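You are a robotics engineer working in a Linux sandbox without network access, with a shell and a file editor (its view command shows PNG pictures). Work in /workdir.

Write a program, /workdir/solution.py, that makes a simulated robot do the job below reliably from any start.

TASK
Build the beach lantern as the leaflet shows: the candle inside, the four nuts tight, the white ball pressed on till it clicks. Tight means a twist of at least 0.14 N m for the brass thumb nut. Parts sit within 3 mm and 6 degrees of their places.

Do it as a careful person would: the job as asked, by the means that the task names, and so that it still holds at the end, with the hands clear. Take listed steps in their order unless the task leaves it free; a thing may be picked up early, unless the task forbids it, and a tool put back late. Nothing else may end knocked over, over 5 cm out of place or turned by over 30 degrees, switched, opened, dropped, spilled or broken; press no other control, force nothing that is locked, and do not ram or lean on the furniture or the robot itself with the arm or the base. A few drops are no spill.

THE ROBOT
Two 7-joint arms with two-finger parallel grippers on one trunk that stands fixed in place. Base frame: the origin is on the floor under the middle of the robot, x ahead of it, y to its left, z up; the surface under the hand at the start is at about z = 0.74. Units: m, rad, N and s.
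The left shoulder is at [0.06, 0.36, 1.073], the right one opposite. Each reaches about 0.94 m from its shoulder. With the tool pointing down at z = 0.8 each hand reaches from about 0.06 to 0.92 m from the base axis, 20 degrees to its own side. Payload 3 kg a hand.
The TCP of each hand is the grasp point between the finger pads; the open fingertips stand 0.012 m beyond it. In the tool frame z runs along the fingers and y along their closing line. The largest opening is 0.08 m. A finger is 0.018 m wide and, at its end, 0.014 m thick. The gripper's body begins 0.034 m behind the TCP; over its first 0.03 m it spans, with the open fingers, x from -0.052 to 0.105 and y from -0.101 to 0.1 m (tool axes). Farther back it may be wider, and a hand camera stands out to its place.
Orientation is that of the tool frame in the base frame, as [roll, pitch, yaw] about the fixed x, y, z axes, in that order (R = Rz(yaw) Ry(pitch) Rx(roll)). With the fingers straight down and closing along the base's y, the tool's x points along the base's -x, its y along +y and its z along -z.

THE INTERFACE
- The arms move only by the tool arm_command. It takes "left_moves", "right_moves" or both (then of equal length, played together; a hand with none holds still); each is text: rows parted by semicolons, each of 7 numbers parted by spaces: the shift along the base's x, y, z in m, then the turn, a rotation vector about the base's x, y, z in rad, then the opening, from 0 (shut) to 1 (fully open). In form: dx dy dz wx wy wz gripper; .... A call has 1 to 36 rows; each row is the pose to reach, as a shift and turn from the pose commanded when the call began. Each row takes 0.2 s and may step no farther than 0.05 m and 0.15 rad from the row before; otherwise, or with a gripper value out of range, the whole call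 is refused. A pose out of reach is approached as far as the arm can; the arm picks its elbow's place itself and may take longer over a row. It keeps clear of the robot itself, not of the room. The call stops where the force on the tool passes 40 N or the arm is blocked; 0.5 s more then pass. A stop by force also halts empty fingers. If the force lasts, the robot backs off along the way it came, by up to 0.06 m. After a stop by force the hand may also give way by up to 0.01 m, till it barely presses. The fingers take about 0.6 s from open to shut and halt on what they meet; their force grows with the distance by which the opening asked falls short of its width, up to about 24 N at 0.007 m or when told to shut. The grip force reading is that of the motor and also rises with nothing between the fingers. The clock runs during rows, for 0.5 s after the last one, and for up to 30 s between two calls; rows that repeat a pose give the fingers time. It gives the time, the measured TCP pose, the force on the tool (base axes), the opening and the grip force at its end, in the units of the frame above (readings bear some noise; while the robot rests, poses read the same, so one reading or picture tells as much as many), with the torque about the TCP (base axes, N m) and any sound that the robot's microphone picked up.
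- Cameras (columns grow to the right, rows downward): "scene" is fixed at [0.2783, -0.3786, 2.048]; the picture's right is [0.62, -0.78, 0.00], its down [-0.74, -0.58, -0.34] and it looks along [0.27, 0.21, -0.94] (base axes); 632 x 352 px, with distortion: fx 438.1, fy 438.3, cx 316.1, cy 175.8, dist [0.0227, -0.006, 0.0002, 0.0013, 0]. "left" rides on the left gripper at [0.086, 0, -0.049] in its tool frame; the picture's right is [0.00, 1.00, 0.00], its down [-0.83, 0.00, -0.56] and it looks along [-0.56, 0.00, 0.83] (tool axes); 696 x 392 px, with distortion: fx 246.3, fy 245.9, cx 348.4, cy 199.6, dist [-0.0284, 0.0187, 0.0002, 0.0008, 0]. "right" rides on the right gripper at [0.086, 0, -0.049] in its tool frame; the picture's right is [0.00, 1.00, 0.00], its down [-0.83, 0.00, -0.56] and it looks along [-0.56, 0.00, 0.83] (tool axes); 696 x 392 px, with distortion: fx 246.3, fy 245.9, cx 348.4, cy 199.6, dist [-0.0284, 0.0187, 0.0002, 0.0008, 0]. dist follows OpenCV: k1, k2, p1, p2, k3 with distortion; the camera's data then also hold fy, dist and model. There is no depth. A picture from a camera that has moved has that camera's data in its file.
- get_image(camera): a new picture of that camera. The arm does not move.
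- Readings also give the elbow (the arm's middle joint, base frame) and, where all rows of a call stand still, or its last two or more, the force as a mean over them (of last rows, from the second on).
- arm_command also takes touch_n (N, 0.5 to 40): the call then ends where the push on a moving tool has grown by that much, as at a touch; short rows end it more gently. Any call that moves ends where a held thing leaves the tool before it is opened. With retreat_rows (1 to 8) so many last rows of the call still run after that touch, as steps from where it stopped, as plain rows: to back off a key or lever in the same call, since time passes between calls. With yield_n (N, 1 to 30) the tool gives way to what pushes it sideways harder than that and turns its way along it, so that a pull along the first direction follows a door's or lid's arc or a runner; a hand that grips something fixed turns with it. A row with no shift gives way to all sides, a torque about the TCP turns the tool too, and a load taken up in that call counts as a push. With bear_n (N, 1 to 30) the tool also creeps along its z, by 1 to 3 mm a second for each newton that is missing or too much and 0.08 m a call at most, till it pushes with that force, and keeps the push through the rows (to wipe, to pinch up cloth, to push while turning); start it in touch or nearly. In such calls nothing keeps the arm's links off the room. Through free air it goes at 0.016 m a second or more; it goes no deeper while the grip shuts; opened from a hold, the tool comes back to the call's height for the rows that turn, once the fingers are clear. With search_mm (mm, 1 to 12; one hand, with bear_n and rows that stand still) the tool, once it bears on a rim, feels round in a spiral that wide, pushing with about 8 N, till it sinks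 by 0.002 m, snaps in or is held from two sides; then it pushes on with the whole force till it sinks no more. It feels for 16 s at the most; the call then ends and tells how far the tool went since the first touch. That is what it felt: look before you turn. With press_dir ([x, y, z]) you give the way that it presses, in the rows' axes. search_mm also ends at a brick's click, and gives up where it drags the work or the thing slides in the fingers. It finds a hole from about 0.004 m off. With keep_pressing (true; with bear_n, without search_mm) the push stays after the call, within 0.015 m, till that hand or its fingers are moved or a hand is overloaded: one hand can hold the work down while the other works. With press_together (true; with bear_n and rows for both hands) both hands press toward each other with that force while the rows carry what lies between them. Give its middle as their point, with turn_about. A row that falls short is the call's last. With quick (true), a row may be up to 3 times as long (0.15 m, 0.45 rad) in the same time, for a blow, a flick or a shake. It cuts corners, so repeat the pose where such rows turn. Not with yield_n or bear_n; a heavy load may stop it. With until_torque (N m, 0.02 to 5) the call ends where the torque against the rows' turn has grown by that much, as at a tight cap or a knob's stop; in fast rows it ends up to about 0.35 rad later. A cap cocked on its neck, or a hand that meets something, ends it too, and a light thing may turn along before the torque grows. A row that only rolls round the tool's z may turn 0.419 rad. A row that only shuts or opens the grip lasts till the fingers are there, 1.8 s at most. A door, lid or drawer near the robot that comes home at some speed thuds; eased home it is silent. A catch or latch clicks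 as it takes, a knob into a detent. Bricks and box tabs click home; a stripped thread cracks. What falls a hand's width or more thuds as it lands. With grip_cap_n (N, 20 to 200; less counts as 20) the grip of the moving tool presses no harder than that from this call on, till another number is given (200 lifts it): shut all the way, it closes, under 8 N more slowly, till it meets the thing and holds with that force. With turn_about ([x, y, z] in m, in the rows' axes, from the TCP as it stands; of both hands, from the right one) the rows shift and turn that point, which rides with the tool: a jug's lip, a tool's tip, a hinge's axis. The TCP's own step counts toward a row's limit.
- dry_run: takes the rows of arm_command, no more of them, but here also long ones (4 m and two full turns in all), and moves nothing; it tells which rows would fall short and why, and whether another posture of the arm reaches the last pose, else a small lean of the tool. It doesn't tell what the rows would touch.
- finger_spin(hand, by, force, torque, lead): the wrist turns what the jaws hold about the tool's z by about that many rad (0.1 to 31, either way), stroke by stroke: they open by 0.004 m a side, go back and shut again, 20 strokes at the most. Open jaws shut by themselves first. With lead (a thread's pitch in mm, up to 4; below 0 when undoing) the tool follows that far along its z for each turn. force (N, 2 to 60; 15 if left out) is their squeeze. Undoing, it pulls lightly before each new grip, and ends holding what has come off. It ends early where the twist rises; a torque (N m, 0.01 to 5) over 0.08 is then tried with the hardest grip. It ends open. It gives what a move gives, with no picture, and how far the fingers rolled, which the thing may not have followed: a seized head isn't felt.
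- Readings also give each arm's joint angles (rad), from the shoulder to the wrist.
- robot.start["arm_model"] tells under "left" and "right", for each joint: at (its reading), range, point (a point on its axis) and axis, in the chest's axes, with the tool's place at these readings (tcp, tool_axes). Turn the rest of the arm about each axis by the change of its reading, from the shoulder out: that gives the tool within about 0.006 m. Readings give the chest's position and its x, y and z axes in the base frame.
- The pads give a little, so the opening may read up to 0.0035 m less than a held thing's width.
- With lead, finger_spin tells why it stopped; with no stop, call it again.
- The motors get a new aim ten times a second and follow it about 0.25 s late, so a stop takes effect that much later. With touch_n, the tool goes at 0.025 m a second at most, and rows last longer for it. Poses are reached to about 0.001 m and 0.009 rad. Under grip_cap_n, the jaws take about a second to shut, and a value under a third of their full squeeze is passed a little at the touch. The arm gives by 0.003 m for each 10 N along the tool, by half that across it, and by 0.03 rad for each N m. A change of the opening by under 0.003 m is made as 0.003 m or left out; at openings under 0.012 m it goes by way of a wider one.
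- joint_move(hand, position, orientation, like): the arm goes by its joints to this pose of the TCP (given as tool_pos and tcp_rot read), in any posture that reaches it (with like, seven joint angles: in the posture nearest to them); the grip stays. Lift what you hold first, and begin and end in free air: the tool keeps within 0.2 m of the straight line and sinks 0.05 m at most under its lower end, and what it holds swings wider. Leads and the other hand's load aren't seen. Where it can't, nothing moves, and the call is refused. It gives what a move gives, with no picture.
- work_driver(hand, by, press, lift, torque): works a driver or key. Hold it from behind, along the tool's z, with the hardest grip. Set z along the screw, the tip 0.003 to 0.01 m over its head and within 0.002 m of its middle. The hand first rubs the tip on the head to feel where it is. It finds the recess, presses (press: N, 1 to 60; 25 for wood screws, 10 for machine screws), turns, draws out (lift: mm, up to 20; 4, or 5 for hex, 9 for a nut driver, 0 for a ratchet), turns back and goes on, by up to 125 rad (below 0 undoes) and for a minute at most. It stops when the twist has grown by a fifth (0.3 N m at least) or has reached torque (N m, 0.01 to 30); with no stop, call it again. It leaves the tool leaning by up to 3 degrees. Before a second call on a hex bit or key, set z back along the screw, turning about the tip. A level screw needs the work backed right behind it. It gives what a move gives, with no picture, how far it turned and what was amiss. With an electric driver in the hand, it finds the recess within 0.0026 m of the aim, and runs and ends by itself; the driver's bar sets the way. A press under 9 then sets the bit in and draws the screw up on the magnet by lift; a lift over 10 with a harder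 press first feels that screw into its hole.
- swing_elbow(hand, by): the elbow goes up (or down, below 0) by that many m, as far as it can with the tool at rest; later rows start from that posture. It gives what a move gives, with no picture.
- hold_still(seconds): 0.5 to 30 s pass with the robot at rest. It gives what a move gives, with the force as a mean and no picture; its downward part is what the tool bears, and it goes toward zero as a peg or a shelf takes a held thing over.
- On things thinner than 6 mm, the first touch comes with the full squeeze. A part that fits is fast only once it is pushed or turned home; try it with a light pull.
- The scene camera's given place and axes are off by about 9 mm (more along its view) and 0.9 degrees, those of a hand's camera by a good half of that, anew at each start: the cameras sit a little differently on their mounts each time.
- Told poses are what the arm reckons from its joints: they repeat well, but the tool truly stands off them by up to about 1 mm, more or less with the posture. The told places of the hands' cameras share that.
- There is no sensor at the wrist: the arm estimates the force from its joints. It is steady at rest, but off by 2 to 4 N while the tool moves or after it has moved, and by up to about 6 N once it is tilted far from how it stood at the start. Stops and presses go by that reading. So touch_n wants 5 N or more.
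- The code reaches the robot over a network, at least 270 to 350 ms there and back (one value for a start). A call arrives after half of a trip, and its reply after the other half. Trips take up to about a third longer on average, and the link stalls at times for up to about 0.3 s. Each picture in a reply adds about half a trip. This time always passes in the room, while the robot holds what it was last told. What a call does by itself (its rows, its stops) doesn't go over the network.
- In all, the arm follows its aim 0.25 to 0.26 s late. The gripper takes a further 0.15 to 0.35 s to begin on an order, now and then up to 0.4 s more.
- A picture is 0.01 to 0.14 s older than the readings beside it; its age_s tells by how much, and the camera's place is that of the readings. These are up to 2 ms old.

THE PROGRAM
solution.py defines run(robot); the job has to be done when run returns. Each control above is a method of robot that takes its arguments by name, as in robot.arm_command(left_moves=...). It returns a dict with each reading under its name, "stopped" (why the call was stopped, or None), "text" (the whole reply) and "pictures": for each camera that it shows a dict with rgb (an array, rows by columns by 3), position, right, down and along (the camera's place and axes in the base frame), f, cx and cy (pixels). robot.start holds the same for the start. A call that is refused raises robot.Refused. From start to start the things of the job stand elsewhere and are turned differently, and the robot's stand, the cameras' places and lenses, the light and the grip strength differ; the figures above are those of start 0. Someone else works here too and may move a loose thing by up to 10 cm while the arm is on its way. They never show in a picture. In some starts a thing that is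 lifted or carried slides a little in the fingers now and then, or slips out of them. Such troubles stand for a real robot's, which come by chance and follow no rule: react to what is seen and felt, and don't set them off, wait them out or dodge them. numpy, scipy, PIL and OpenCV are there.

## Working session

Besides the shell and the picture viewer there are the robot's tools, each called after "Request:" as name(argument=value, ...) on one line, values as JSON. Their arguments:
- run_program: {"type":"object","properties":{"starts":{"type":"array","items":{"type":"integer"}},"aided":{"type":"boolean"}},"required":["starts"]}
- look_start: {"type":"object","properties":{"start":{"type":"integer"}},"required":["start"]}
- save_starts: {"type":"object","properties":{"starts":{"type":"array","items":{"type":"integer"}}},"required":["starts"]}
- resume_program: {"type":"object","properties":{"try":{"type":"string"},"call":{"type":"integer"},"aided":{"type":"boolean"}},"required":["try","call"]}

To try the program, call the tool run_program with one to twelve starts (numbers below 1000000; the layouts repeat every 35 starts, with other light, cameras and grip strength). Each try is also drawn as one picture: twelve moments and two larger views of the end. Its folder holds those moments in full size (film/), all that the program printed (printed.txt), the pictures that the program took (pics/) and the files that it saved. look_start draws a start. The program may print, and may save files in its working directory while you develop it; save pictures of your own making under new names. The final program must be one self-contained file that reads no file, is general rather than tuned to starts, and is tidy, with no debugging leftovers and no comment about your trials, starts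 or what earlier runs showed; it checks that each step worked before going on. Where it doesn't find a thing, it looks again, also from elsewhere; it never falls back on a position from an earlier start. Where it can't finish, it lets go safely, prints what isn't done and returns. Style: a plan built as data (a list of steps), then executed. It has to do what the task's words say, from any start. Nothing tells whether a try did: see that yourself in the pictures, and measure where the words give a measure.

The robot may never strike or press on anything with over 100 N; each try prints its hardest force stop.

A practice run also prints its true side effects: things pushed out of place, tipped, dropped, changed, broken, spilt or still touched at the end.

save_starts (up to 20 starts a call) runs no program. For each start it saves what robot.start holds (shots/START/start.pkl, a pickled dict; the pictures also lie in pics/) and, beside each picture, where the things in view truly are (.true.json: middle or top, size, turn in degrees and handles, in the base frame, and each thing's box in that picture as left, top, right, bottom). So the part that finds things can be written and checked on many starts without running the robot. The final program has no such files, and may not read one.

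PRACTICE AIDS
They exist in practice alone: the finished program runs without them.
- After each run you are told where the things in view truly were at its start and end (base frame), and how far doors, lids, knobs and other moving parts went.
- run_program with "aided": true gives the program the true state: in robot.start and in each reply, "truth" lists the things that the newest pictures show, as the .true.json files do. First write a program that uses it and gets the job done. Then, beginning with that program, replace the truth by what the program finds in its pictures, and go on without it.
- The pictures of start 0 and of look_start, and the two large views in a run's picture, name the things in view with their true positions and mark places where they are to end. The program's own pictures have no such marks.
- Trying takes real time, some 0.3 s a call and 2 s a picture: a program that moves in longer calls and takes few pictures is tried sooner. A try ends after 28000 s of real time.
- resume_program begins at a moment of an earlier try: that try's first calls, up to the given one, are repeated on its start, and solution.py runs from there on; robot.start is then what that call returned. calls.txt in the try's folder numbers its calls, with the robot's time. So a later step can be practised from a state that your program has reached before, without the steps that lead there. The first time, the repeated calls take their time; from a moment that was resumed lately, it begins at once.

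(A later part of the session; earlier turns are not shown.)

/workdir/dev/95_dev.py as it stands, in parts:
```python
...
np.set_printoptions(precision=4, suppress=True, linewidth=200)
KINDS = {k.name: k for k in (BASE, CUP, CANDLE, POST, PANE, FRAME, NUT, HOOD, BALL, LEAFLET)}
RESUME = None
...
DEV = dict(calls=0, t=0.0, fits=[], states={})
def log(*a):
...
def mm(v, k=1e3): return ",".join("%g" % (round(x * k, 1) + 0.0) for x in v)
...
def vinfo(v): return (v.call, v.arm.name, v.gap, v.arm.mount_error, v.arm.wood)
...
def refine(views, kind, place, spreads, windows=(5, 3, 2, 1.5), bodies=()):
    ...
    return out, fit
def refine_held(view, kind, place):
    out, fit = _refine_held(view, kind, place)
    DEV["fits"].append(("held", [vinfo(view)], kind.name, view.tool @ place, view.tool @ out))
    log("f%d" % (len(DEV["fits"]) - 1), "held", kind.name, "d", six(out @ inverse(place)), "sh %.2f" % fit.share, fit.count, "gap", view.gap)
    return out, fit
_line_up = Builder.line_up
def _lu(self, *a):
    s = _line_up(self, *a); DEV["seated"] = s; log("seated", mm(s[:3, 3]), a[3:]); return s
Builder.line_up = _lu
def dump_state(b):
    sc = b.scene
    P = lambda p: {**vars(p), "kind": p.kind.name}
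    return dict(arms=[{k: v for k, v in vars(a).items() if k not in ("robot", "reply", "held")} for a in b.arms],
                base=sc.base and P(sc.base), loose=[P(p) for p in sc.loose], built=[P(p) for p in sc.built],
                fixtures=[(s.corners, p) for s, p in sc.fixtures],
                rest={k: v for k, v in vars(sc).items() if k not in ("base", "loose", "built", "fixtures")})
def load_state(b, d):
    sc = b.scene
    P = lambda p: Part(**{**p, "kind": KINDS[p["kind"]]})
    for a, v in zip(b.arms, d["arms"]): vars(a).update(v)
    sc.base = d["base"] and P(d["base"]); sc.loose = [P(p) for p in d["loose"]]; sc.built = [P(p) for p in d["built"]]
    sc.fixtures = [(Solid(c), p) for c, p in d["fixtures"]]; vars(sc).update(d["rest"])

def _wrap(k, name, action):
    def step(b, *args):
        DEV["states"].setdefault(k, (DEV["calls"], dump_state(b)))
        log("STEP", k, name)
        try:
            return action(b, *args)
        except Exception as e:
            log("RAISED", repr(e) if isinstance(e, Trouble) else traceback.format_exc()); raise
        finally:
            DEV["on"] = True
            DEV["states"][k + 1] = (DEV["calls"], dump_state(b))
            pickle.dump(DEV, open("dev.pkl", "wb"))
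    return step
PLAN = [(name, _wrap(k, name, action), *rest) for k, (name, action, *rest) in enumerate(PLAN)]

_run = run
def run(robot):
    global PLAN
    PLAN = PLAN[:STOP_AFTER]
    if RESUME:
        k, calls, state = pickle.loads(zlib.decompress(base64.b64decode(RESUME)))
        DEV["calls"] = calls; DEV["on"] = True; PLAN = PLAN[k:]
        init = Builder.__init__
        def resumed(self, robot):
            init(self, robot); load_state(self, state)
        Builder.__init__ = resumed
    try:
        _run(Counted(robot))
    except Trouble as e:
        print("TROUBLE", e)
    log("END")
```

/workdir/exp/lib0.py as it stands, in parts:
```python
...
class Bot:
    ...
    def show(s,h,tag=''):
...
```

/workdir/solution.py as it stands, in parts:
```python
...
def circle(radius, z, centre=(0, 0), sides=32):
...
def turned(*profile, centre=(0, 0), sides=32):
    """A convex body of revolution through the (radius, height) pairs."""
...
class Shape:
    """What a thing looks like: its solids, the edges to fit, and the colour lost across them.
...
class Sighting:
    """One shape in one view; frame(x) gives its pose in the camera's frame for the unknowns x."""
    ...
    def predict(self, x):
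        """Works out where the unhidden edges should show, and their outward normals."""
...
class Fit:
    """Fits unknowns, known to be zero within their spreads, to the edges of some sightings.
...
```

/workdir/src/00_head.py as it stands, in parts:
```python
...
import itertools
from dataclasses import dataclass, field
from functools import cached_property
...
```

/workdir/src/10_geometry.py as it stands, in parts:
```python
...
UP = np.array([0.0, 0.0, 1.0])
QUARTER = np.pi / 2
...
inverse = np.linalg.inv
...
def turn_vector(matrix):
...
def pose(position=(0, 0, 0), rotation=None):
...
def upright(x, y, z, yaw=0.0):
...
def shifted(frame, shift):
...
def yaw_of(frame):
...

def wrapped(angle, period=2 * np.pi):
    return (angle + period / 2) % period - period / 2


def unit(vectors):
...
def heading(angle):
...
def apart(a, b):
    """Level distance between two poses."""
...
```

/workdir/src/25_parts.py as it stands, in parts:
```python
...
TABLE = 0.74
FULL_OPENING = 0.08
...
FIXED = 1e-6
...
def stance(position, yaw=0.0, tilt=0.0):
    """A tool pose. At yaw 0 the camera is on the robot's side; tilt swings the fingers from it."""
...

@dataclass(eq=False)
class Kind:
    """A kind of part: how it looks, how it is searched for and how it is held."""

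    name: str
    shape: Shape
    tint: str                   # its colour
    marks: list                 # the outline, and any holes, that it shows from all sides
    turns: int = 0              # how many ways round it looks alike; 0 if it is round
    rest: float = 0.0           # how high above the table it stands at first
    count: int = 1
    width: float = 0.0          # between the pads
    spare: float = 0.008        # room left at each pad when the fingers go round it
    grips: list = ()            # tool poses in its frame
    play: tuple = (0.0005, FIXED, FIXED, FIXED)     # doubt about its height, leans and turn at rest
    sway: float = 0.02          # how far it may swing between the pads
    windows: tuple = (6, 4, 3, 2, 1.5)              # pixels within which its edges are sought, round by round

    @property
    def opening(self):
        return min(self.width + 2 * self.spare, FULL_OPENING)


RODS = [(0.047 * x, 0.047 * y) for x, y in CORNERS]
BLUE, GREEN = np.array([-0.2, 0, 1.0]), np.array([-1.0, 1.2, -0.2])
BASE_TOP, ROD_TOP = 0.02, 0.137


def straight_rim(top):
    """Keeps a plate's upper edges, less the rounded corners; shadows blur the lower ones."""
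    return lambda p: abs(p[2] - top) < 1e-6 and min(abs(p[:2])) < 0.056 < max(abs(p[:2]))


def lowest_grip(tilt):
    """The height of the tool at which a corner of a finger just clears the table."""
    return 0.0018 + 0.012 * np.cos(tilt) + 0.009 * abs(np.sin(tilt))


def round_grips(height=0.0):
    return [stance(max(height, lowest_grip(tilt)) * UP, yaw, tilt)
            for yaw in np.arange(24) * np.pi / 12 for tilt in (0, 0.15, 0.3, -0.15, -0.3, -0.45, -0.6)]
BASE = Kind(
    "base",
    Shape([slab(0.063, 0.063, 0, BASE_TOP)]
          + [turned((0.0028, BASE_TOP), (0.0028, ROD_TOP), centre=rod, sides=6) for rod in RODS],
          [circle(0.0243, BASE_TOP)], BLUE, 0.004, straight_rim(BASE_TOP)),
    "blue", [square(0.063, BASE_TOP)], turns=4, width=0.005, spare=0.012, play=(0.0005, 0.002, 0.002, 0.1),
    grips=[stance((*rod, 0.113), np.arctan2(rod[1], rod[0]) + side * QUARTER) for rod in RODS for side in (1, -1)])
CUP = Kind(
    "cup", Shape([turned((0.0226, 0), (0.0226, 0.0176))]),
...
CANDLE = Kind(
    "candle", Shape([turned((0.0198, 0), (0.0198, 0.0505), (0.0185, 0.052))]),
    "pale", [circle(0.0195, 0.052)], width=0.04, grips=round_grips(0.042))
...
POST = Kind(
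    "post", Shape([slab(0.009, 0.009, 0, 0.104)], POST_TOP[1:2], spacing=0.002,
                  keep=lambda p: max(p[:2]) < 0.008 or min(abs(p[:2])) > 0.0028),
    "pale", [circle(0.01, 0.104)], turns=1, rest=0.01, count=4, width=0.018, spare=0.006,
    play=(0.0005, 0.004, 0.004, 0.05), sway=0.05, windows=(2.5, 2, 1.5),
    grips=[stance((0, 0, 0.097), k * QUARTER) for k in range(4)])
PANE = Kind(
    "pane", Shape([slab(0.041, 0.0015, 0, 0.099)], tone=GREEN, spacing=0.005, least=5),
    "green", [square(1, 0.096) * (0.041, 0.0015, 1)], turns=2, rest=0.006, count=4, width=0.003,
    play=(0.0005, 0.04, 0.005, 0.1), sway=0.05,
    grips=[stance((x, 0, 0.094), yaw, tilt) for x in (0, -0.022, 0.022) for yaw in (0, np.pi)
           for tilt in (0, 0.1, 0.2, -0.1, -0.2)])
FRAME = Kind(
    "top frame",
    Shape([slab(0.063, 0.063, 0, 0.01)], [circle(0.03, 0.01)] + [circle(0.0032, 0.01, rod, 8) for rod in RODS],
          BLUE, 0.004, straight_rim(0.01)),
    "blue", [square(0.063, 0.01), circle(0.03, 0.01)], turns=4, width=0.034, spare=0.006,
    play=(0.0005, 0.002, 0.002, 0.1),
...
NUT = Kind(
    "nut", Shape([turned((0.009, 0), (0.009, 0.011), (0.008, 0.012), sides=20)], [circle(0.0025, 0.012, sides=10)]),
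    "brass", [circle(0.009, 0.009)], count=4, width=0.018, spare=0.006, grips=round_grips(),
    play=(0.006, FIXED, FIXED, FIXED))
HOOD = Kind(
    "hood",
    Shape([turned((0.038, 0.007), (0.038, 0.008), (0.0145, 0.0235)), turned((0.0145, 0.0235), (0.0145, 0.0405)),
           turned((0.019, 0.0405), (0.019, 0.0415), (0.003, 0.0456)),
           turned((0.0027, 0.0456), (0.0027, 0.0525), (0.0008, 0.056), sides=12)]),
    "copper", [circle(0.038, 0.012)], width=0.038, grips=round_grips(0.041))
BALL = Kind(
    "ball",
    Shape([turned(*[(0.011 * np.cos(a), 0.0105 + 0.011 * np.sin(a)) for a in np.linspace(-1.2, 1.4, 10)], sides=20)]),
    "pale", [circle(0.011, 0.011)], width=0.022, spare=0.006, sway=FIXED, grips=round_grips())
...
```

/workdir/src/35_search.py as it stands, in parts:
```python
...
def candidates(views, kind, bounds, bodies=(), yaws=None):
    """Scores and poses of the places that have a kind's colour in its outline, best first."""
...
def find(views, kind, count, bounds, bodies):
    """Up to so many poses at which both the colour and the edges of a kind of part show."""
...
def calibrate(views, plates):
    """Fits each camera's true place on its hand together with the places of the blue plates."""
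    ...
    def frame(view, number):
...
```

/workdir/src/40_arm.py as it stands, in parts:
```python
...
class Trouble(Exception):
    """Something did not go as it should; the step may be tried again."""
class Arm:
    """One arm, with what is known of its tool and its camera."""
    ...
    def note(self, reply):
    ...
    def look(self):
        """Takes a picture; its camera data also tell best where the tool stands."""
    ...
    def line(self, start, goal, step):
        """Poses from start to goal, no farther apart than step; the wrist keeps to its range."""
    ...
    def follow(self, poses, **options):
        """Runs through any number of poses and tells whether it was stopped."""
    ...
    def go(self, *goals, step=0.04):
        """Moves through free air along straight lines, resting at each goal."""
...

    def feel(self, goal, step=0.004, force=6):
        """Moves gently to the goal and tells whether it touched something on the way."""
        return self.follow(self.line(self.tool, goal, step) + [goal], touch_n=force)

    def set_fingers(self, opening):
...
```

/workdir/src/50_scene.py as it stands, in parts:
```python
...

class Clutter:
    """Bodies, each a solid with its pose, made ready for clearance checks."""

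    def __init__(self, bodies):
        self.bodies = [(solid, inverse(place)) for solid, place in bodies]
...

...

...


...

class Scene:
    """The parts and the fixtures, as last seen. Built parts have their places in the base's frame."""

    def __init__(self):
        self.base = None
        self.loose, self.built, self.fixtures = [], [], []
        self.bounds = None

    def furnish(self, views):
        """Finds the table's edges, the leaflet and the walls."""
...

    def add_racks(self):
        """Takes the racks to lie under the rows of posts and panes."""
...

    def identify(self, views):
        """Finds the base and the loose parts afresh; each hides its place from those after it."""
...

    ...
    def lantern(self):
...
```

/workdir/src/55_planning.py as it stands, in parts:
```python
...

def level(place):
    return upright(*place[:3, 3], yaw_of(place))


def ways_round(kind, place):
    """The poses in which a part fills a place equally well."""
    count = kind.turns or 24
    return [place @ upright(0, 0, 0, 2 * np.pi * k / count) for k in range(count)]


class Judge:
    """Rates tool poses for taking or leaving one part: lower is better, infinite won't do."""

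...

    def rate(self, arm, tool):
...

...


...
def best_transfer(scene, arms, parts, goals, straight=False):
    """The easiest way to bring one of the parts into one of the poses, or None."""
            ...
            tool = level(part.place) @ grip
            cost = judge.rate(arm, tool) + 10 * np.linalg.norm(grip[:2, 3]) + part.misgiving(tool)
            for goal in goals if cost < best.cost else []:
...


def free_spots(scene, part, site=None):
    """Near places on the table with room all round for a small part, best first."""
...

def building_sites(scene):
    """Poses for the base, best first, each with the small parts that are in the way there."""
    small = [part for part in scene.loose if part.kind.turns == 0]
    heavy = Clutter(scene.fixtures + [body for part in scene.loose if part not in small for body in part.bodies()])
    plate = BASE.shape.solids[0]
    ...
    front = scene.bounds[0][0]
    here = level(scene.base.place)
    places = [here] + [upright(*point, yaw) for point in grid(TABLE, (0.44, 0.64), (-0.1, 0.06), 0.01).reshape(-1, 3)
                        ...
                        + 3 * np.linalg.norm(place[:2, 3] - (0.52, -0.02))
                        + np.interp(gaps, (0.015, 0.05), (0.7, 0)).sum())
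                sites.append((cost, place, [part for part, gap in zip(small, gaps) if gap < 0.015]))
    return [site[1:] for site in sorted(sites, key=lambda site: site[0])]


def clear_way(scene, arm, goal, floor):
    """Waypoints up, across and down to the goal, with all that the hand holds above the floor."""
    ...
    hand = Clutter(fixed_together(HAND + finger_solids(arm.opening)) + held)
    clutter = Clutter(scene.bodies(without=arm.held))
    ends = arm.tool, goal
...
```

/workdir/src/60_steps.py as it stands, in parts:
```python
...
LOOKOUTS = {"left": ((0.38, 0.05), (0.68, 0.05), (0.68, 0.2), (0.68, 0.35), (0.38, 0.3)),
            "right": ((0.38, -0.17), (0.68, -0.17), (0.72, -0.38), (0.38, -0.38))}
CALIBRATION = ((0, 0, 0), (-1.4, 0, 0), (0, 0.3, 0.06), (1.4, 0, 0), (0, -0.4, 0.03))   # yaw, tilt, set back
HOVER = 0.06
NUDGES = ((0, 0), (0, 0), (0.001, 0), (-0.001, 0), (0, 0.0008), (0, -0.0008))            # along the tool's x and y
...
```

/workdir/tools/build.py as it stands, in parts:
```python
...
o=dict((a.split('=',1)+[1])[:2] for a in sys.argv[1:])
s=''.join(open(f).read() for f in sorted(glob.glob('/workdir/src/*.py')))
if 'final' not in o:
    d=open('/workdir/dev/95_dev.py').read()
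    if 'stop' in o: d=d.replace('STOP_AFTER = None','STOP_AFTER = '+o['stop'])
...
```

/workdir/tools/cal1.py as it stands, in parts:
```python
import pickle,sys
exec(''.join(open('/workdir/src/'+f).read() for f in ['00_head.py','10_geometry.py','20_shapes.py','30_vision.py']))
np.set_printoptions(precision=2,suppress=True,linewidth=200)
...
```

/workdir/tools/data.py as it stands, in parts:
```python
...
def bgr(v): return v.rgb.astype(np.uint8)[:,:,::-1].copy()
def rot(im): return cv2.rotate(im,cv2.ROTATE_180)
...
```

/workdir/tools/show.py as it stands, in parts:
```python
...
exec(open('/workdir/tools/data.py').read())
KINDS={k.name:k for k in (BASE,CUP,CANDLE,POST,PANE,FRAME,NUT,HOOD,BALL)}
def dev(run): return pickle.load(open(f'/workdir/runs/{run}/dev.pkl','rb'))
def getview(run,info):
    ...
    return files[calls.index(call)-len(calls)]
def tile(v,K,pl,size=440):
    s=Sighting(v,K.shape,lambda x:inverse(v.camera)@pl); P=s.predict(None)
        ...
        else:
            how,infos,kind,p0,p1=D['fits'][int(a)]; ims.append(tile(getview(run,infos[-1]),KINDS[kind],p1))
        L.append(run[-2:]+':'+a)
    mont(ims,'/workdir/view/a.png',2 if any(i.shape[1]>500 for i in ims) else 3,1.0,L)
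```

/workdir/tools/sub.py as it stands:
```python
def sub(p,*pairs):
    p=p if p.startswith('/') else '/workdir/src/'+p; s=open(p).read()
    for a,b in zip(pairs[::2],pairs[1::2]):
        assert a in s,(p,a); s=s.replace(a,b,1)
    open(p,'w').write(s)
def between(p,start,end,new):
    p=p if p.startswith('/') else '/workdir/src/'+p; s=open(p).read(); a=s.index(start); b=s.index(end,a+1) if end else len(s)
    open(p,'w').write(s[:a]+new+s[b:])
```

```bash
cd /workdir; python3 - <<'E'
exec(open('/workdir/tools/sub.py').read())
sub('00_head.py',"import dataclass, field","import dataclass, replace")
sub('25_parts.py','CUP = Kind(','''ROD = Kind(
    "rod", Shape([turned((0.0024, 0.1), (0.0024, ROD_TOP - 0.001), (0.0016, ROD_TOP), sides=12)],
                 spacing=0.002, keep=lambda p: p[2] > 0.101), "pale", [])
CUP = Kind(''',
'''RODS = [(0.047''','''@dataclass(eq=False)
class Part:
    kind: Kind
    place: np.ndarray

    def bodies(self, frame=np.eye(4)):
        return [(solid, frame @ self.place) for solid in self.kind.shape.solids]


RODS = [(0.047''')
sub('35_search.py','def refine_held(','''def refine_together(views, parts, about, spreads, windows, around):
    """Fits one level shift and turn, about a pose, to parts that stand fast together."""
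    def sighting(view, part):
        seen, offset = inverse(view.camera) @ about, inverse(about) @ part.place
        blockers = [body for other in around if other is not part and other.kind is not BASE for body in other.bodies()]
        return Sighting(view, part.kind.shape, lambda x: seen @ upright(x[0], x[1], 0, x[2]) @ offset, blockers)

    fit = Fit([sighting(view, part) for view in views for part in parts], spreads, windows)
    return about @ upright(fit.x[0], fit.x[1], 0, fit.x[2]) @ inverse(about), fit


def refine_held(''')
between('50_scene.py','@dataclass(eq=False)\nclass Part','class Clutter','')
between('50_scene.py','class Scene:','    def furnish','''class Scene:
    """The lantern so far, base first, and the loose parts and the fixtures, as last seen."""

    def __init__(self):
        self.lantern, self.loose, self.fixtures = [], [], []
        self.bounds = None
        self.failed = []        # tool poses from which a part could not be taken

''')
between('50_scene.py','    def identify(',None,'''    def identify(self, views, held=()):
        """Finds the lantern and the loose parts afresh; each hides its place from those after it."""
        if self.lantern:
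            self.find_lantern(views)
        self.loose = []
        bodies = self.fixtures[:1] + [body for part in self.lantern for body in part.bodies()]
        for kind in (BASE, FRAME, POST, PANE, HOOD, CANDLE, CUP, NUT, BALL):
            missing = kind.count - sum(part.kind is kind for part in [*self.lantern, *held])
            for place in find(views, kind, missing, self.bounds, bodies) if missing else []:
                self.loose.append(Part(kind, place))
                if kind is not FRAME:
                    bodies = bodies + self.loose[-1].bodies()

    def find_lantern(self, views):
        """Looks for the lantern where it was, and else wherever its uppermost blue plate shows."""
        def attempt(change):
            parts = [Part(part.kind, change @ part.place) for part in self.lantern]
            near = sorted(views, key=lambda view: apart(view.camera, parts[0].place))[:4]
            correction, fit = refine_together(near, [part for part in parts if part.kind is not PANE], parts[0].place,
                                              (0.006, 0.006, 0.08), (8, 5, 3, 2, 1.5), parts)
            return fit.share, correction @ change

        share, change = attempt(np.eye(4))
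        if share < 0.6:
            plate = [part for part in self.lantern if part.kind.tint == "blue"][-1]
            options = candidates(views, replace(plate.kind, rest=plate.place[2, 3] - TABLE), self.bounds)[:3]
            share, change = max([(share, change)] + [attempt(way @ inverse(level(plate.place))) for _, place in options
                                                     for way in ways_round(plate.kind, place)], key=lambda pair: pair[0])
        if share < 0.45:
            raise Trouble("the lantern is not to be seen")
        self.move_lantern(change)

    def begin_lantern(self, base):
        self.loose.remove(base)
        base.place = upright(*base.place[:2, 3], TABLE, yaw_of(base.place))
        self.lantern = [base] + [Part(ROD, base.place @ upright(*rod, 0)) for rod in RODS]

    def move_lantern(self, change):
        for part in self.lantern:
            part.place = change @ part.place

    @property
    def origin(self):
        """The frame in which the seats are given."""
        return self.lantern[0].place

    def of_kind(self, kind):
        return [part for part in self.loose if part.kind is kind]

    def top(self):
        """The height of the tallest part."""
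        return max([TABLE + ROD_TOP] + [part.place[2, 3] + part.kind.shape.height for part in self.lantern])

    def bodies(self, without=None):
        return self.fixtures + [body for part in self.lantern + self.loose if part is not without for body in part.bodies()]

    def misgiving(self, tool):
        """How often a part could not be taken from about this pose."""
        return sum(apart(tool, other) < 0.015 and np.abs(tool - other).max() < 0.4 for other in self.failed)
''')
between('55_planning.py','def level(','class Judge','')
sub('10_geometry.py','def wrapped(','''def level(frame):
    return upright(*frame[:3, 3], yaw_of(frame))


def wrapped(''')
sub('25_parts.py','RODS = [(0.047','''def ways_round(kind, place):
    """The poses in which a part fills a place equally well."""
    count = kind.turns or 24
    return [place @ upright(0, 0, 0, 2 * np.pi * k / count) for k in range(count)]


RODS = [(0.047''')
sub('55_planning.py','part.misgiving(tool)','scene.misgiving(tool)',
'def building_sites(scene):','def building_sites(scene, base):',
'for part in scene.loose if part not in small for body','for part in scene.loose if part not in [base, *small] for body',
'level(scene.base.place)','level(base.place)',
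'Clutter(scene.bodies(without=arm.held))','Clutter(scene.bodies())',
"np.interp(gaps, (0.015, 0.05), (0.7, 0)).sum())","np.interp(gaps, (0.03, 0.06), (0.7, 0)).sum())","if gap < 0.015]","if gap < 0.03]")
sub('40_arm.py','''    def feel(self''','''    def holds(self):
        """Whether the fingers still have what they took."""
        return self.held is not None and abs(self.gap - self.held.kind.width) < min(0.005, 0.6 * self.held.kind.width)

    def feel(self''')
between('60_steps.py','@dataclass\nclass Seat',None,'''@dataclass
class Seat:
    """Where a part belongs."""

    kind: Kind
    place: np.ndarray           # in the base's frame
    entry: float                # height of its underside where it first meets the lantern
    guides: tuple               # the kind of part that it has to meet, and how many of the nearest
    straight: bool = False      # whether the fingers have to point straight down
    sight: float = 0.028        # how far above the entry it lets the camera see the guides

    @property
    def depth(self):
        return self.entry - self.place[2, 3]


class Builder:
    """The robot at work on the lantern."""

    def __init__(self, robot):
        self.robot = robot
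        self.arms = [Arm(robot, "left"), Arm(robot, "right")]
        self.scene = Scene()

    # Getting about

    def steer(self, arm, goal, floor=None):
        if self.scene.fixtures:
            arm.go(*clear_way(self.scene, arm, goal, floor or self.scene.top() + 0.02))
        else:
            arm.go(goal)

    def park(self, but=None):
        for arm in self.arms:
            if arm is not but and apart(arm.tool, arm.home) > 0.01:
                self.steer(arm, arm.home)

    def travel(self, arm, goal, floor=None):
        self.park(but=arm)
        self.steer(arm, goal, floor)

    def rise(self, arm):
        """Goes straight up, gently at first, till the hand and its load are above all parts."""
        hang = arm.held.kind.shape.height + 0.012 if arm.held else 0.015
        lift = self.scene.top() + 0.02 + hang - arm.tool[2, 3]
        if lift > 0.002:
            gentle = arm.line(arm.tool, shifted(arm.tool, min(lift, 0.03) * UP), 0.01)
            arm.go(*arm.line(gentle[-1], shifted(arm.tool, lift * UP), 0.03)[-1:], first=gentle)

    # Looking

    def tour(self, arm, stances):
        """Takes a picture from each of the stances, which are above everything."""
        if not arm.held:
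            arm.opening = FULL_OPENING
        views = []
        for tool in stances:
            self.travel(arm, tool)
            views.append(arm.look())
        return views

    def overview(self):
        return [view for arm in self.arms
                for view in self.tour(arm, [stance((x, y, 1.05)) for x, y in LOOKOUTS[arm.name]])]

    def survey(self):
        """Calibrates the hand cameras on the blue plates, and finds the fixtures and the parts."""
        views = self.overview()
        for arm in self.arms:
            arm.wood = unit(np.median([view.wood for view in views if view.arm is arm], axis=0))
        plates = [(kind, candidates(views, kind, ((0.3, 1.0), (-0.6, 0.36)))[0][1]) for kind in (BASE, FRAME)]
        for arm in reversed(self.arms):
            x, y = plates[0][1][:2, 3]
            centre = pose((x, arm.side * max(arm.side * y, -0.13), 0.93))
            azimuth = arm.azimuth(centre)
            beyond = max(0, np.linalg.norm((centre[:3, 3] - arm.shoulder)[:2]) - 0.7)
            views += self.tour(arm, [stance(centre[:3, 3] - heading(azimuth) * (beyond + back), azimuth + yaw, tilt)
                                     for yaw, tilt, back in CALIBRATION])
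        if calibrate(views, plates).share < 0.7:
            raise Trouble("the pictures don't agree with each other")
        self.scene.furnish(views)
        self.scene.identify(views)
        self.scene.add_racks()

    def look_again(self):
        """Frees the hands and finds everything anew."""
        for arm in self.arms:
            if not arm.holds():
                arm.held = None
            self.rise(arm)
        if self.scene.fixtures:
            self.scene.identify(self.overview(), [arm.held for arm in self.arms if arm.held])

    def confirm(self, views, part):
        """Corrects a standing part's place from close by."""
        place, fit = refine(views, part.kind, part.place, (0.004, 0.004, *part.kind.play), (8, 5, 3, 2, 1.5),
                            self.scene.bodies(without=part))
        if fit.shares[-1] < 0.4:
            raise Trouble(f"the {part.kind.name} is not where it was")
        part.place = place

    def check_hold(self, arm):
        """Measures how the part sits in the fingers; gives the picture."""
        if not arm.holds():
            raise Trouble(f"the {arm.held.kind.name} is not in the fingers")
        view = arm.look()
        arm.held.place, _ = refine_held(view, arm.held.kind, arm.held.place)
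        return view

    def sight_seat(self, view, seat):
        """Corrects the lantern's place from a picture, and gives the seat's by its guides."""
        scene, held = self.scene, view.arm.held
        around = scene.lantern + [Part(held.kind, view.tool @ held.place)]
        change, fit = refine_together([view], [part for part in scene.lantern if part.kind is not PANE], scene.origin,
                                      (0.003, 0.003, 0.02), (6, 4, 3, 2, 1.5), around)
        if fit.share < 0.4:
            raise Trouble("the lantern is not where it was")
        scene.move_lantern(change)
        place = scene.origin @ seat.place
        kind, count = seat.guides
        guides = sorted((part for part in scene.lantern if part.kind is kind), key=lambda part: apart(part.place, place))
        change, _ = refine_together([view], guides[:count], place, (0.001, 0.001, 0.01 if count > 1 else FIXED),
                                    (3, 2, 1.5), around)
        return change @ place

    # Handling

    def pick(self, transfer):
        arm, part = transfer.arm, transfer.part
        arm.opening = part.kind.opening
        self.travel(arm, shifted(level(part.place) @ transfer.grip, HOVER * UP))
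        views = []
        for height in (0.02, 0):
            views.append(arm.look())
            self.confirm(views, part)
            tool = level(part.place) @ transfer.grip
            if arm.feel(shifted(tool, height * UP)):
                self.scene.failed.append(tool)
                raise Trouble(f"the hand met something on its way to the {part.kind.name}")
        arm.set_fingers(0)
        self.scene.loose.remove(part)
        arm.held = Part(part.kind, inverse(transfer.grip))
        if not arm.holds():
            self.scene.failed.append(tool)
            self.let_go(arm)
            raise Trouble(f"the fingers missed the {part.kind.name}")

    def let_go(self, arm):
        arm.set_fingers(arm.held.kind.opening)
        arm.held = None

    def move(self, part, spots):
        """Stands a part in one of the spots on the table."""
        transfer = best_transfer(self.scene, self.arms, [part], [way for spot in spots for way in ways_round(part.kind, spot)])
        if transfer is None:
            raise Trouble(f"the {part.kind.name} can't be reached")
        arm, tool = transfer.arm, transfer.goal @ transfer.grip
        self.pick(transfer)
        self.travel(arm, shifted(tool, 0.025 * UP), TABLE + 0.025)
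        arm.feel(shifted(tool, -0.004 * UP), step=0.002)
        self.let_go(arm)
        part.place = transfer.goal
        self.scene.loose.append(part)
        self.rise(arm)
        self.confirm([arm.look()], part)

    def place_base(self):
        """Brings the base to where both hands reach all of it."""
        scene = self.scene
        base = self.loose(BASE)[0]
        site, in_the_way = building_sites(scene, base)[0]
        for part in in_the_way:
            self.move(part, free_spots(scene, part, site)[:3])
        if apart(site, base.place) > 0.001:
            self.move(base, [site])
        scene.begin_lantern(base)

    def loose(self, kind):
        parts = self.scene.of_kind(kind)
        if not parts:
            raise Trouble(f"no {kind.name} is to be seen")
        return parts

    def fetch(self, seat):
        """Picks up a part for the seat, unless a hand has one; gives the arm and the part's way round."""
        scene = self.scene
        place = scene.origin @ seat.place
        goals = ways_round(seat.kind, place)
        for arm in self.arms:
            if arm.held:
                judge = Judge(scene, arm.held)
                return arm, inverse(place) @ min(goals, key=lambda goal: judge.rate(arm, goal @ inverse(arm.held.place)))
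        parts = self.loose(seat.kind)
        transfer = best_transfer(scene, self.arms, parts, goals, seat.straight)
        if transfer is None:
            self.move(parts[0], free_spots(scene, parts[0])[:3])
            transfer = best_transfer(scene, self.arms, parts, goals, seat.straight)
        if transfer is None:
            raise Trouble(f"no grip on the {seat.kind.name} suits its place")
        self.pick(transfer)
        self.rise(transfer.arm)
        return transfer.arm, inverse(place) @ transfer.goal

    def line_up(self, arm, seat, way, nudge=(0, 0)):
        """Brings the held part to just above its entry; gives the tool pose that would seat it."""
        place = self.scene.origin @ seat.place
        seated = place @ way @ inverse(arm.held.place)
        self.travel(arm, shifted(seated, (self.scene.top() + seat.sight + 0.002 - place[2, 3]) * UP))
        for height in (seat.sight, 0.006):
            place = self.sight_seat(self.check_hold(arm), seat)
            seated = arm.aim(place @ way) @ pose((*nudge, 0))
            if arm.feel(shifted(seated, (seat.depth + height) * UP)):
                raise Trouble(f"the {seat.kind.name} met something above its place")
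        arm.look()
        return arm.aim(place @ way) @ pose((*nudge, 0))

    def insert(self, seat):
        arm, way = self.fetch(seat)
        for nudge in NUDGES:
            seated = self.line_up(arm, seat, way, nudge)
            if not arm.feel(shifted(seated, (seat.depth - 0.006) * UP), step=0.0015):
                arm.feel(shifted(seated, -0.006 * UP), step=0.003, force=10)
            if arm.tool[2, 3] - seated[2, 3] < 0.0018:
                return self.leave(arm, seat)
            arm.go(shifted(arm.tool, (seated[2, 3] + seat.depth + 0.02 - arm.tool[2, 3]) * UP), step=0.008)
        raise Trouble(f"the {seat.kind.name} won't go in")

    def leave(self, arm, seat):
        self.let_go(arm)
        self.scene.lantern.append(Part(seat.kind, self.scene.origin @ seat.place))
        self.rise(arm)
        arm.look()

    def screw_on(self, seat):
        arm, way = self.fetch(seat)
        seated = self.line_up(arm, seat, way)
        arm.feel(seated, step=0.0015)
        arm.look()
        for _ in range(3):
            arm.note(self.robot.finger_spin(hand=arm.name, by=31, lead=0.8, torque=0.2))
            arm.tool = arm.reading @ arm.bias
            arm.look()
        self.leave(arm, seat)

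    def press_on(self, seat):
        arm, way = self.fetch(seat)
        seated = self.line_up(arm, seat, way)
        arm.feel(shifted(seated, -0.006 * UP), step=0.0015)
        arm.look()
        arm.feel(shifted(seated, -0.015 * UP), step=0.0015, force=28)
        arm.look()
        self.leave(arm, seat)
''')
between('40_arm.py','    def go(','    def holds','''    def go(self, *goals, step=0.04, first=()):
        """Moves through free air along straight lines, resting at each goal."""
        poses = list(first)
        for goal in goals:
            poses += self.line(poses[-1] if poses else self.tool, goal, step) + [goal]
        if self.follow(poses):
            raise Trouble(f"the {self.name} hand was stopped on its way")
        if np.linalg.norm((self.reading @ self.bias - self.tool)[:3, 3]) > 0.006:
            self.tool = self.reading @ self.bias
            raise Trouble(f"the {self.name} hand fell short")

    def aim(self, place):
        """The tool pose that brings the held part into a place.

        The wrist can't make very small turns, so then the part's underside alone is aimed.
        """
        tool = place @ inverse(self.held.place)
        if np.linalg.norm(turn_vector(tool[:3, :3] @ self.tool[:3, :3].T)) < 0.012:
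            return pose(place[:3, 3] - self.tool[:3, :3] @ self.held.place[:3, 3], self.tool[:3, :3])
        return tool

''')
between('90_run.py','PLAN = [',None,'''PLAN = [
    ("look over the table", Builder.survey),
    ("bring the base within reach", Builder.place_base),
    ("set the cup into the base", Builder.insert, Seat(CUP, pose(0.017 * UP), BASE_TOP, (BASE, 1))),
    ("stand the candle in the cup", Builder.insert, Seat(CANDLE, pose(0.0185 * UP), 0.035, (CUP, 1))),
    *[(f"slide post {k + 1} over its rod", Builder.insert,
       Seat(POST, upright(*RODS[k], 0.016, (k + 2) * QUARTER), ROD_TOP, (ROD, 1))) for k in range(4)],
    *[(f"slide pane {k + 1} into its grooves", Builder.insert,
       Seat(PANE, upright(0, 0, BASE_TOP, k * QUARTER) @ upright(0, 0.047, 0), 0.12, (POST, 2))) for k in range(4)],
    ("lay the top frame on", Builder.insert, Seat(FRAME, pose(0.12 * UP), ROD_TOP, (ROD, 4), sight=0.07)),
    *[(f"screw nut {k + 1} tight", Builder.screw_on,
       Seat(NUT, upright(*RODS[k], 0.13), ROD_TOP, (ROD, 1), straight=True, sight=0.018)) for k in (0, 2, 1, 3)],
    ("set the hood into the frame", Builder.insert, Seat(HOOD, pose(0.123 * UP), 0.13, (FRAME, 1))),
    ("press the ball on", Builder.press_on, Seat(BALL, pose(0.1686 * UP), 0.179, (HOOD, 1), straight=True)),
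    ("take the hands away", Builder.park),
]
TRIES = 4


def run(robot):
    builder = Builder(robot)
    for name, action, *arguments in PLAN:
        for attempt in range(TRIES):
            try:
                if attempt:
                    builder.look_again()
                action(builder, *arguments)
                break
            except Trouble as trouble:
                print(f"Could not {name}: {trouble}.")
        else:
            return
''')
D='/workdir/dev/95_dev.py'
sub(D,'(BASE, CUP, CANDLE, POST,','(BASE, ROD, CUP, CANDLE, POST,',
'''base=sc.base and P(sc.base), loose=[P(p) for p in sc.loose], built=[P(p) for p in sc.built],''','''loose=[P(p) for p in sc.loose], lantern=[P(p) for p in sc.lantern],''',
'''if k not in ("base", "loose", "built", "fixtures")''','''if k not in ("loose", "lantern", "fixtures")''',
'''sc.base = d["base"] and P(d["base"]); sc.loose = [P(p) for p in d["loose"]]; sc.built = [P(p) for p in d["built"]]''','''sc.loose = [P(p) for p in d["loose"]]; sc.lantern = [P(p) for p in d["lantern"]]''',
'''log("seated", mm(s[:3, 3]), a[3:]); return s''','''log("seated", mm(s[:3, 3]), "left to go", mm((s[:3, 3] - a[0].tool[:3, 3])[:2]), "rot", mm(np.degrees(turn_vector(s[:3, :3] @ a[0].tool[:3, :3].T)), 1), a[3] if len(a) > 3 and any(a[3]) else ""); return s''',
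'_line_up = Builder.line_up','''_together = refine_together
def refine_together(views, parts, about, spreads, windows, around):
    change, fit = _together(views, parts, about, spreads, windows, around)
    DEV["fits"].append(("group", [vinfo(v) for v in views], [(p.kind.name, change @ p.place) for p in parts], [(p.kind.name, p.place) for p in around if p not in parts], None))
    w = change @ about
    log("f%d" % (len(DEV["fits"]) - 1), "lantern" if spreads[0] > 0.002 else "guide", mm(w[:2, 3]), "y%.1f" % np.degrees(yaw_of(w)), "d", mm((w - about)[:2, 3]), "sh %.2f" % fit.share, fit.count)
    return change, fit
_identify = Scene.identify
def _id(self, views, held=()):
    on = DEV.get("on"); DEV["on"] = False
    _identify(self, views, held); DEV["on"] = on
    DEV.setdefault("surveys", []).append([vinfo(v) for v in views])
    log("FOUND", " ".join("%s:%.0f,%.0f" % (p.kind.name[-4:], *p.place[:2, 3] * 1e3) for p in self.loose))
Scene.identify = _id
_line_up = Builder.line_up''',
'''        DEV["states"].setdefault(k, (DEV["calls"], dump_state(b)))
''','''''',
'''            return action(b, *args)
''','''            action(b, *args)
            DEV["states"][k + 1] = (DEV["calls"], dump_state(b))
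''','''            DEV["on"] = True
            DEV["states"][k + 1] = (DEV["calls"], dump_state(b))
''','''            DEV["on"] = True
''')
sub('/workdir/tools/show.py',"""        else:
            how,infos""","""        elif D['fits'][int(a)][0]=='group':
            how,infos,parts,around,_=D['fits'][int(a)]; v=getview(run,infos[-1]); P=[Part(KINDS[n],p) for n,p in parts]; A=P+[Part(KINDS[n],p) for n,p in around]
            px=np.vstack([Sighting(v,q.kind.shape,lambda x:inverse(v.camera)@q.place,[b for o in A if o is not q and o.kind is not BASE for b in o.bodies()]).predict(None) for q in P])
            ims.append(dots(v,px))
        else:
            how,infos""","def tile(","""def dots(v,P,size=440):
    c=np.round((P.min(0)+P.max(0))/2); half=int(np.ptp(P,axis=0).max()/2+14); scale=size/(2*half+1)
    im=cv2.resize(cv2.getRectSubPix(np.clip(bgr(v)*1.2,0,255).astype('u1'),(2*half+1,2*half+1),tuple(c.astype(float))),(size,size),interpolation=cv2.INTER_CUBIC)
    for p in P: cv2.circle(im,tuple((((p-c+half+0.5)*scale-0.5)*4).round().astype(int)),4,(255,0,255),-1,cv2.LINE_AA,2)
    return rot(im)
def tile(""","(BASE,CUP,","(BASE,ROD,CUP,")
E
python3 tools/build.py && python3 -c "
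import solution"
```

```text
(no output)
```

Request:
run_program(starts=[30,4,16,3])

```text
start 30: the program ran to its end; ended at 1552 s after 438 calls; force stops 0; side effects: none; picture: runs/011_start30/film.png
truly, at the start (base frame, m): lantern base middle [0.703, -0.058, 0.809], turned 73.0 degrees; grooved post middle [0.663, 0.088, 0.802], turned -90.0 degrees; sea-glass pane middle [0.771, 0.079, 0.795], turned 4.0 degrees; grooved post middle [0.663, 0.138, 0.802], turned -90.0 degrees; sea-glass pane middle [0.767, 0.129, 0.795], turned 4.0 degrees; grooved post middle [0.663, 0.188, 0.802], turned -90.0 degrees; sea-glass pane middle [0.764, 0.178, 0.795], turned 4.0 degrees; grooved post middle [0.663, 0.238, 0.802], turned -90.0 degrees; sea-glass pane middle [0.761, 0.228, 0.795], turned 4.0 degrees; brass candle cup middle [0.676, -0.187, 0.749], turned 60.0 degrees; cream votive candle middle [0.545, -0.125, 0.769], turned -21.0 degrees; top frame middle [0.788, -0.238, 0.745], turned -90.0 degrees; copper hood middle [0.792, -0.445, 0.768], turned 161.0 degrees; brass thumb nut middle [0.774, 0.32, 0.746], turned -132.0 degrees; brass thumb nut middle [0.837, -0.354, 0.746], turned -124.0 degrees; brass thumb nut middle [0.546, 0.039, 0.746], turned 70.0 degrees
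truly, at the end (base frame, m): lantern base middle [0.428, -0.028, 0.809], turned 125.0 degrees; grooved post middle [0.363, -0.015, 0.808], turned -57.0 degrees; sea-glass pane middle [0.402, 0.011, 0.809], turned -145.0 degrees; grooved post middle [0.417, -0.093, 0.808], turned 34.0 degrees; grooved post middle [0.441, 0.038, 0.808], turned -146.0 degrees; sea-glass pane middle [0.456, -0.066, 0.809], turned -145.0 degrees; grooved post middle [0.494, -0.04, 0.808], turned 127.0 degrees; sea-glass pane middle [0.39, -0.055, 0.809], turned -55.0 degrees; top frame middle [0.428, -0.027, 0.865], turned -55.0 degrees; copper hood middle [0.429, -0.028, 0.891], turned -119.0 degrees; brass thumb nut middle [0.363, -0.016, 0.876], turned 168.0 degrees; brass thumb nut middle [0.44, 0.038, 0.876], turned -76.0 degrees; brass thumb nut middle [0.416, -0.093, 0.876], turned 49.0 degrees; brass thumb nut middle [0.494, -0.04, 0.876], turned 143.0 degrees; white ball middle [0.429, -0.028, 0.919], turned -97.0 degrees
Could not screw nut 3 tight: the lantern is not where it was.
Could not screw nut 4 tight: the right hand was stopped on its way.

start 4: the program ran to its end; ended at 924 s after 448 calls; force stops 0; side effects: lantern frame is still touched; picture: runs/011_start4/film.png
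truly, at the start (base frame, m): lantern base middle [0.698, -0.035, 0.809], turned -96.0 degrees; grooved post middle [0.576, 0.085, 0.802], turned -116.0 degrees; sea-glass pane middle [0.789, 0.136, 0.795], turned -10.0 degrees; grooved post middle [0.598, 0.13, 0.802], turned -116.0 degrees; sea-glass pane middle [0.798, 0.185, 0.795], turned -10.0 degrees; grooved post middle [0.62, 0.174, 0.802], turned -116.0 degrees; sea-glass pane middle [0.807, 0.234, 0.795], turned -10.0 degrees; grooved post middle [0.642, 0.219, 0.802], turned -116.0 degrees; sea-glass pane middle [0.816, 0.283, 0.795], turned -10.0 degrees; brass candle cup middle [0.657, -0.415, 0.749], turned -174.0 degrees; cream votive candle middle [0.569, -0.072, 0.769], turned -168.0 degrees; top frame middle [0.8, -0.258, 0.745], turned -89.0 degrees; copper hood middle [0.935, -0.382, 0.768], turned 146.0 degrees; brass thumb nut middle [0.654, -0.209, 0.746], turned -91.0 degrees; brass thumb nut middle [0.64, -0.27, 0.746], turned 129.0 degrees; brass thumb nut middle [0.507, -0.264, 0.746], turned 54.0 degrees
truly, at the end (base frame, m): lantern base middle [0.439, 0.041, 0.809], turned -65.0 degrees; grooved post middle [0.462, 0.104, 0.808], turned -155.0 degrees; sea-glass pane middle [0.42, 0.084, 0.809], turned 25.0 degrees; grooved post middle [0.377, 0.064, 0.808], turned -66.0 degrees; sea-glass pane middle [0.459, -0.003, 0.809], turned -155.0 degrees; grooved post middle [0.416, -0.022, 0.808], turned 22.0 degrees; sea-glass pane middle [0.397, 0.022, 0.809], turned -65.0 degrees; grooved post middle [0.502, 0.018, 0.808], turned 116.0 degrees; sea-glass pane middle [0.482, 0.061, 0.809], turned -65.0 degrees; cream votive candle middle [0.441, 0.039, 0.788], turned -143.0 degrees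; top frame middle [0.438, 0.041, 0.903], turned -64.0 degrees; copper hood middle [0.935, -0.382, 0.768], turned 146.0 degrees; brass thumb nut middle [0.654, -0.209, 0.746], turned -91.0 degrees; brass thumb nut middle [0.64, -0.27, 0.746], turned 129.0 degrees; brass thumb nut middle [0.507, -0.264, 0.746], turned 54.0 degrees; white ball middle [0.568, -0.166, 0.75], turned 150.0 degrees
Could not lay the top frame on: the top frame won't go in.
Could not lay the top frame on: the top frame won't go in.
Could not lay the top frame on: the right hand was stopped on its way.
Could not lay the top frame on: the top frame won't go in.

start 16: the program ran to its end; ended at 1605 s after 443 calls; force stops 0; side effects: lantern hood is still touched; picture: runs/011_start16/film.png
truly, at the start (base frame, m): lantern base middle [0.708, -0.023, 0.809], turned -89.0 degrees; grooved post middle [0.701, 0.09, 0.802], turned -96.0 degrees; sea-glass pane middle [0.82, 0.13, 0.795], turned -14.0 degrees; grooved post middle [0.707, 0.14, 0.802], turned -96.0 degrees; sea-glass pane middle [0.832, 0.179, 0.795], turned -14.0 degrees; grooved post middle [0.712, 0.189, 0.802], turned -96.0 degrees; sea-glass pane middle [0.844, 0.227, 0.795], turned -14.0 degrees; grooved post middle [0.718, 0.239, 0.802], turned -96.0 degrees; sea-glass pane middle [0.856, 0.276, 0.795], turned -14.0 degrees; brass candle cup middle [0.66, -0.331, 0.749], turned -32.0 degrees; cream votive candle middle [0.628, -0.209, 0.769], turned 65.0 degrees; top frame middle [0.838, -0.237, 0.745], turned -90.0 degrees; copper hood middle [0.879, -0.358, 0.768], turned -86.0 degrees; brass thumb nut middle [0.747, -0.154, 0.746], turned 19.0 degrees; brass thumb nut middle [0.577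, 0.099, 0.746], turned 79.0 degrees; brass thumb nut middle [0.819, -0.045, 0.746], turned -163.0 degrees
truly, at the end (base frame, m): lantern base middle [0.511, -0.03, 0.809], turned -136.0 degrees; grooved post middle [0.445, -0.029, 0.808], turned -46.0 degrees; sea-glass pane middle [0.478, 0.005, 0.809], turned -136.0 degrees; grooved post middle [0.511, -0.097, 0.808], turned 46.0 degrees; sea-glass pane middle [0.544, 0.003, 0.809], turned -46.0 degrees; grooved post middle [0.512, 0.037, 0.808], turned -136.0 degrees; sea-glass pane middle [0.478, -0.062, 0.809], turned -45.0 degrees; grooved post middle [0.577, -0.031, 0.808], turned 135.0 degrees; sea-glass pane middle [0.544, -0.063, 0.809], turned -135.0 degrees; cream votive candle middle [0.511, -0.032, 0.788], turned 66.0 degrees; top frame middle [0.512, -0.03, 0.865], turned -45.0 degrees; copper hood middle [0.426, -0.245, 1.002], turned -74.0 degrees; brass thumb nut middle [0.578, -0.031, 0.876], turned 11.0 degrees; brass thumb nut middle [0.445, -0.029, 0.876], turned 49.0 degrees; brass thumb nut middle [0.511, -0.096, 0.876], turned 21.0 degrees; brass thumb nut middle [0.512, 0.037, 0.876], turned 151.0 degrees
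Could not slide pane 3 into its grooves: no pane is to be seen.
Could not screw nut 3 tight: the right hand was stopped on its way.
Could not screw nut 3 tight: the right hand was stopped on its way.
Could not screw nut 2 tight: the lantern is not where it was.
Could not set the hood into the frame: the lantern is not where it was.
Could not set the hood into the frame: the right hand was stopped on its way.
Could not set the hood into the frame: the right hand was stopped on its way.
Could not set the hood into the frame: the right hand was stopped on its way.

start 3: the program ran to its end; ended at 1554 s after 447 calls; force stops 0; side effects: none; picture: runs/011_start3/film.png
truly, at the start (base frame, m): lantern base middle [0.553, -0.027, 0.809], turned 176.0 degrees; grooved post middle [0.671, 0.098, 0.802], turned -89.0 degrees; sea-glass pane middle [0.816, 0.094, 0.795], turned 15.0 degrees; grooved post middle [0.671, 0.148, 0.802], turned -89.0 degrees; sea-glass pane middle [0.803, 0.142, 0.795], turned 15.0 degrees; grooved post middle [0.67, 0.198, 0.802], turned -89.0 degrees; sea-glass pane middle [0.79, 0.19, 0.795], turned 15.0 degrees; grooved post middle [0.669, 0.248, 0.802], turned -89.0 degrees; sea-glass pane middle [0.776, 0.238, 0.795], turned 15.0 degrees; brass candle cup middle [0.736, -0.349, 0.749], turned 68.0 degrees; cream votive candle middle [0.639, -0.364, 0.769], turned -85.0 degrees; top frame middle [0.791, -0.232, 0.745], turned -84.0 degrees; copper hood middle [0.646, -0.164, 0.768], turned 31.0 degrees; brass thumb nut middle [0.704, 0.012, 0.746], turned 104.0 degrees; brass thumb nut middle [0.682, -0.046, 0.746], turned 77.0 degrees; brass thumb nut middle [0.745, -0.047, 0.746], turned -149.0 degrees
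truly, at the end (base frame, m): lantern base middle [0.521, -0.02, 0.809], turned 147.0 degrees; grooved post middle [0.456, -0.034, 0.808], turned -34.0 degrees; sea-glass pane middle [0.547, 0.018, 0.809], turned -33.0 degrees; grooved post middle [0.586, -0.007, 0.808], turned 145.0 degrees; grooved post middle [0.507, 0.045, 0.808], turned -123.0 degrees; sea-glass pane middle [0.482, 0.006, 0.809], turned -123.0 degrees; top frame middle [0.52, -0.02, 0.865], turned -34.0 degrees; copper hood middle [0.52, -0.019, 0.891], turned 42.0 degrees; brass thumb nut middle [0.507, 0.045, 0.876], turned 115.0 degrees; brass thumb nut middle [0.534, -0.086, 0.876], turned 77.0 degrees; brass thumb nut middle [0.586, -0.007, 0.876], turned 166.0 degrees; brass thumb nut middle [0.456, -0.034, 0.876], turned 112.0 degrees; white ball middle [0.883, -0.457, 0.75], turned -171.0 degrees; short peg strip middle [0.818, -0.053, 0.747], turned -90.0 degrees
Could not slide pane 3 into its grooves: no pane is to be seen.
Could not press the ball on: there is no clear way for the right hand.
Could not press the ball on: there is no clear way for the right hand.
Could not press the ball on: there is no clear way for the right hand.
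Could not press the ball on: the right hand was stopped on its way.
```

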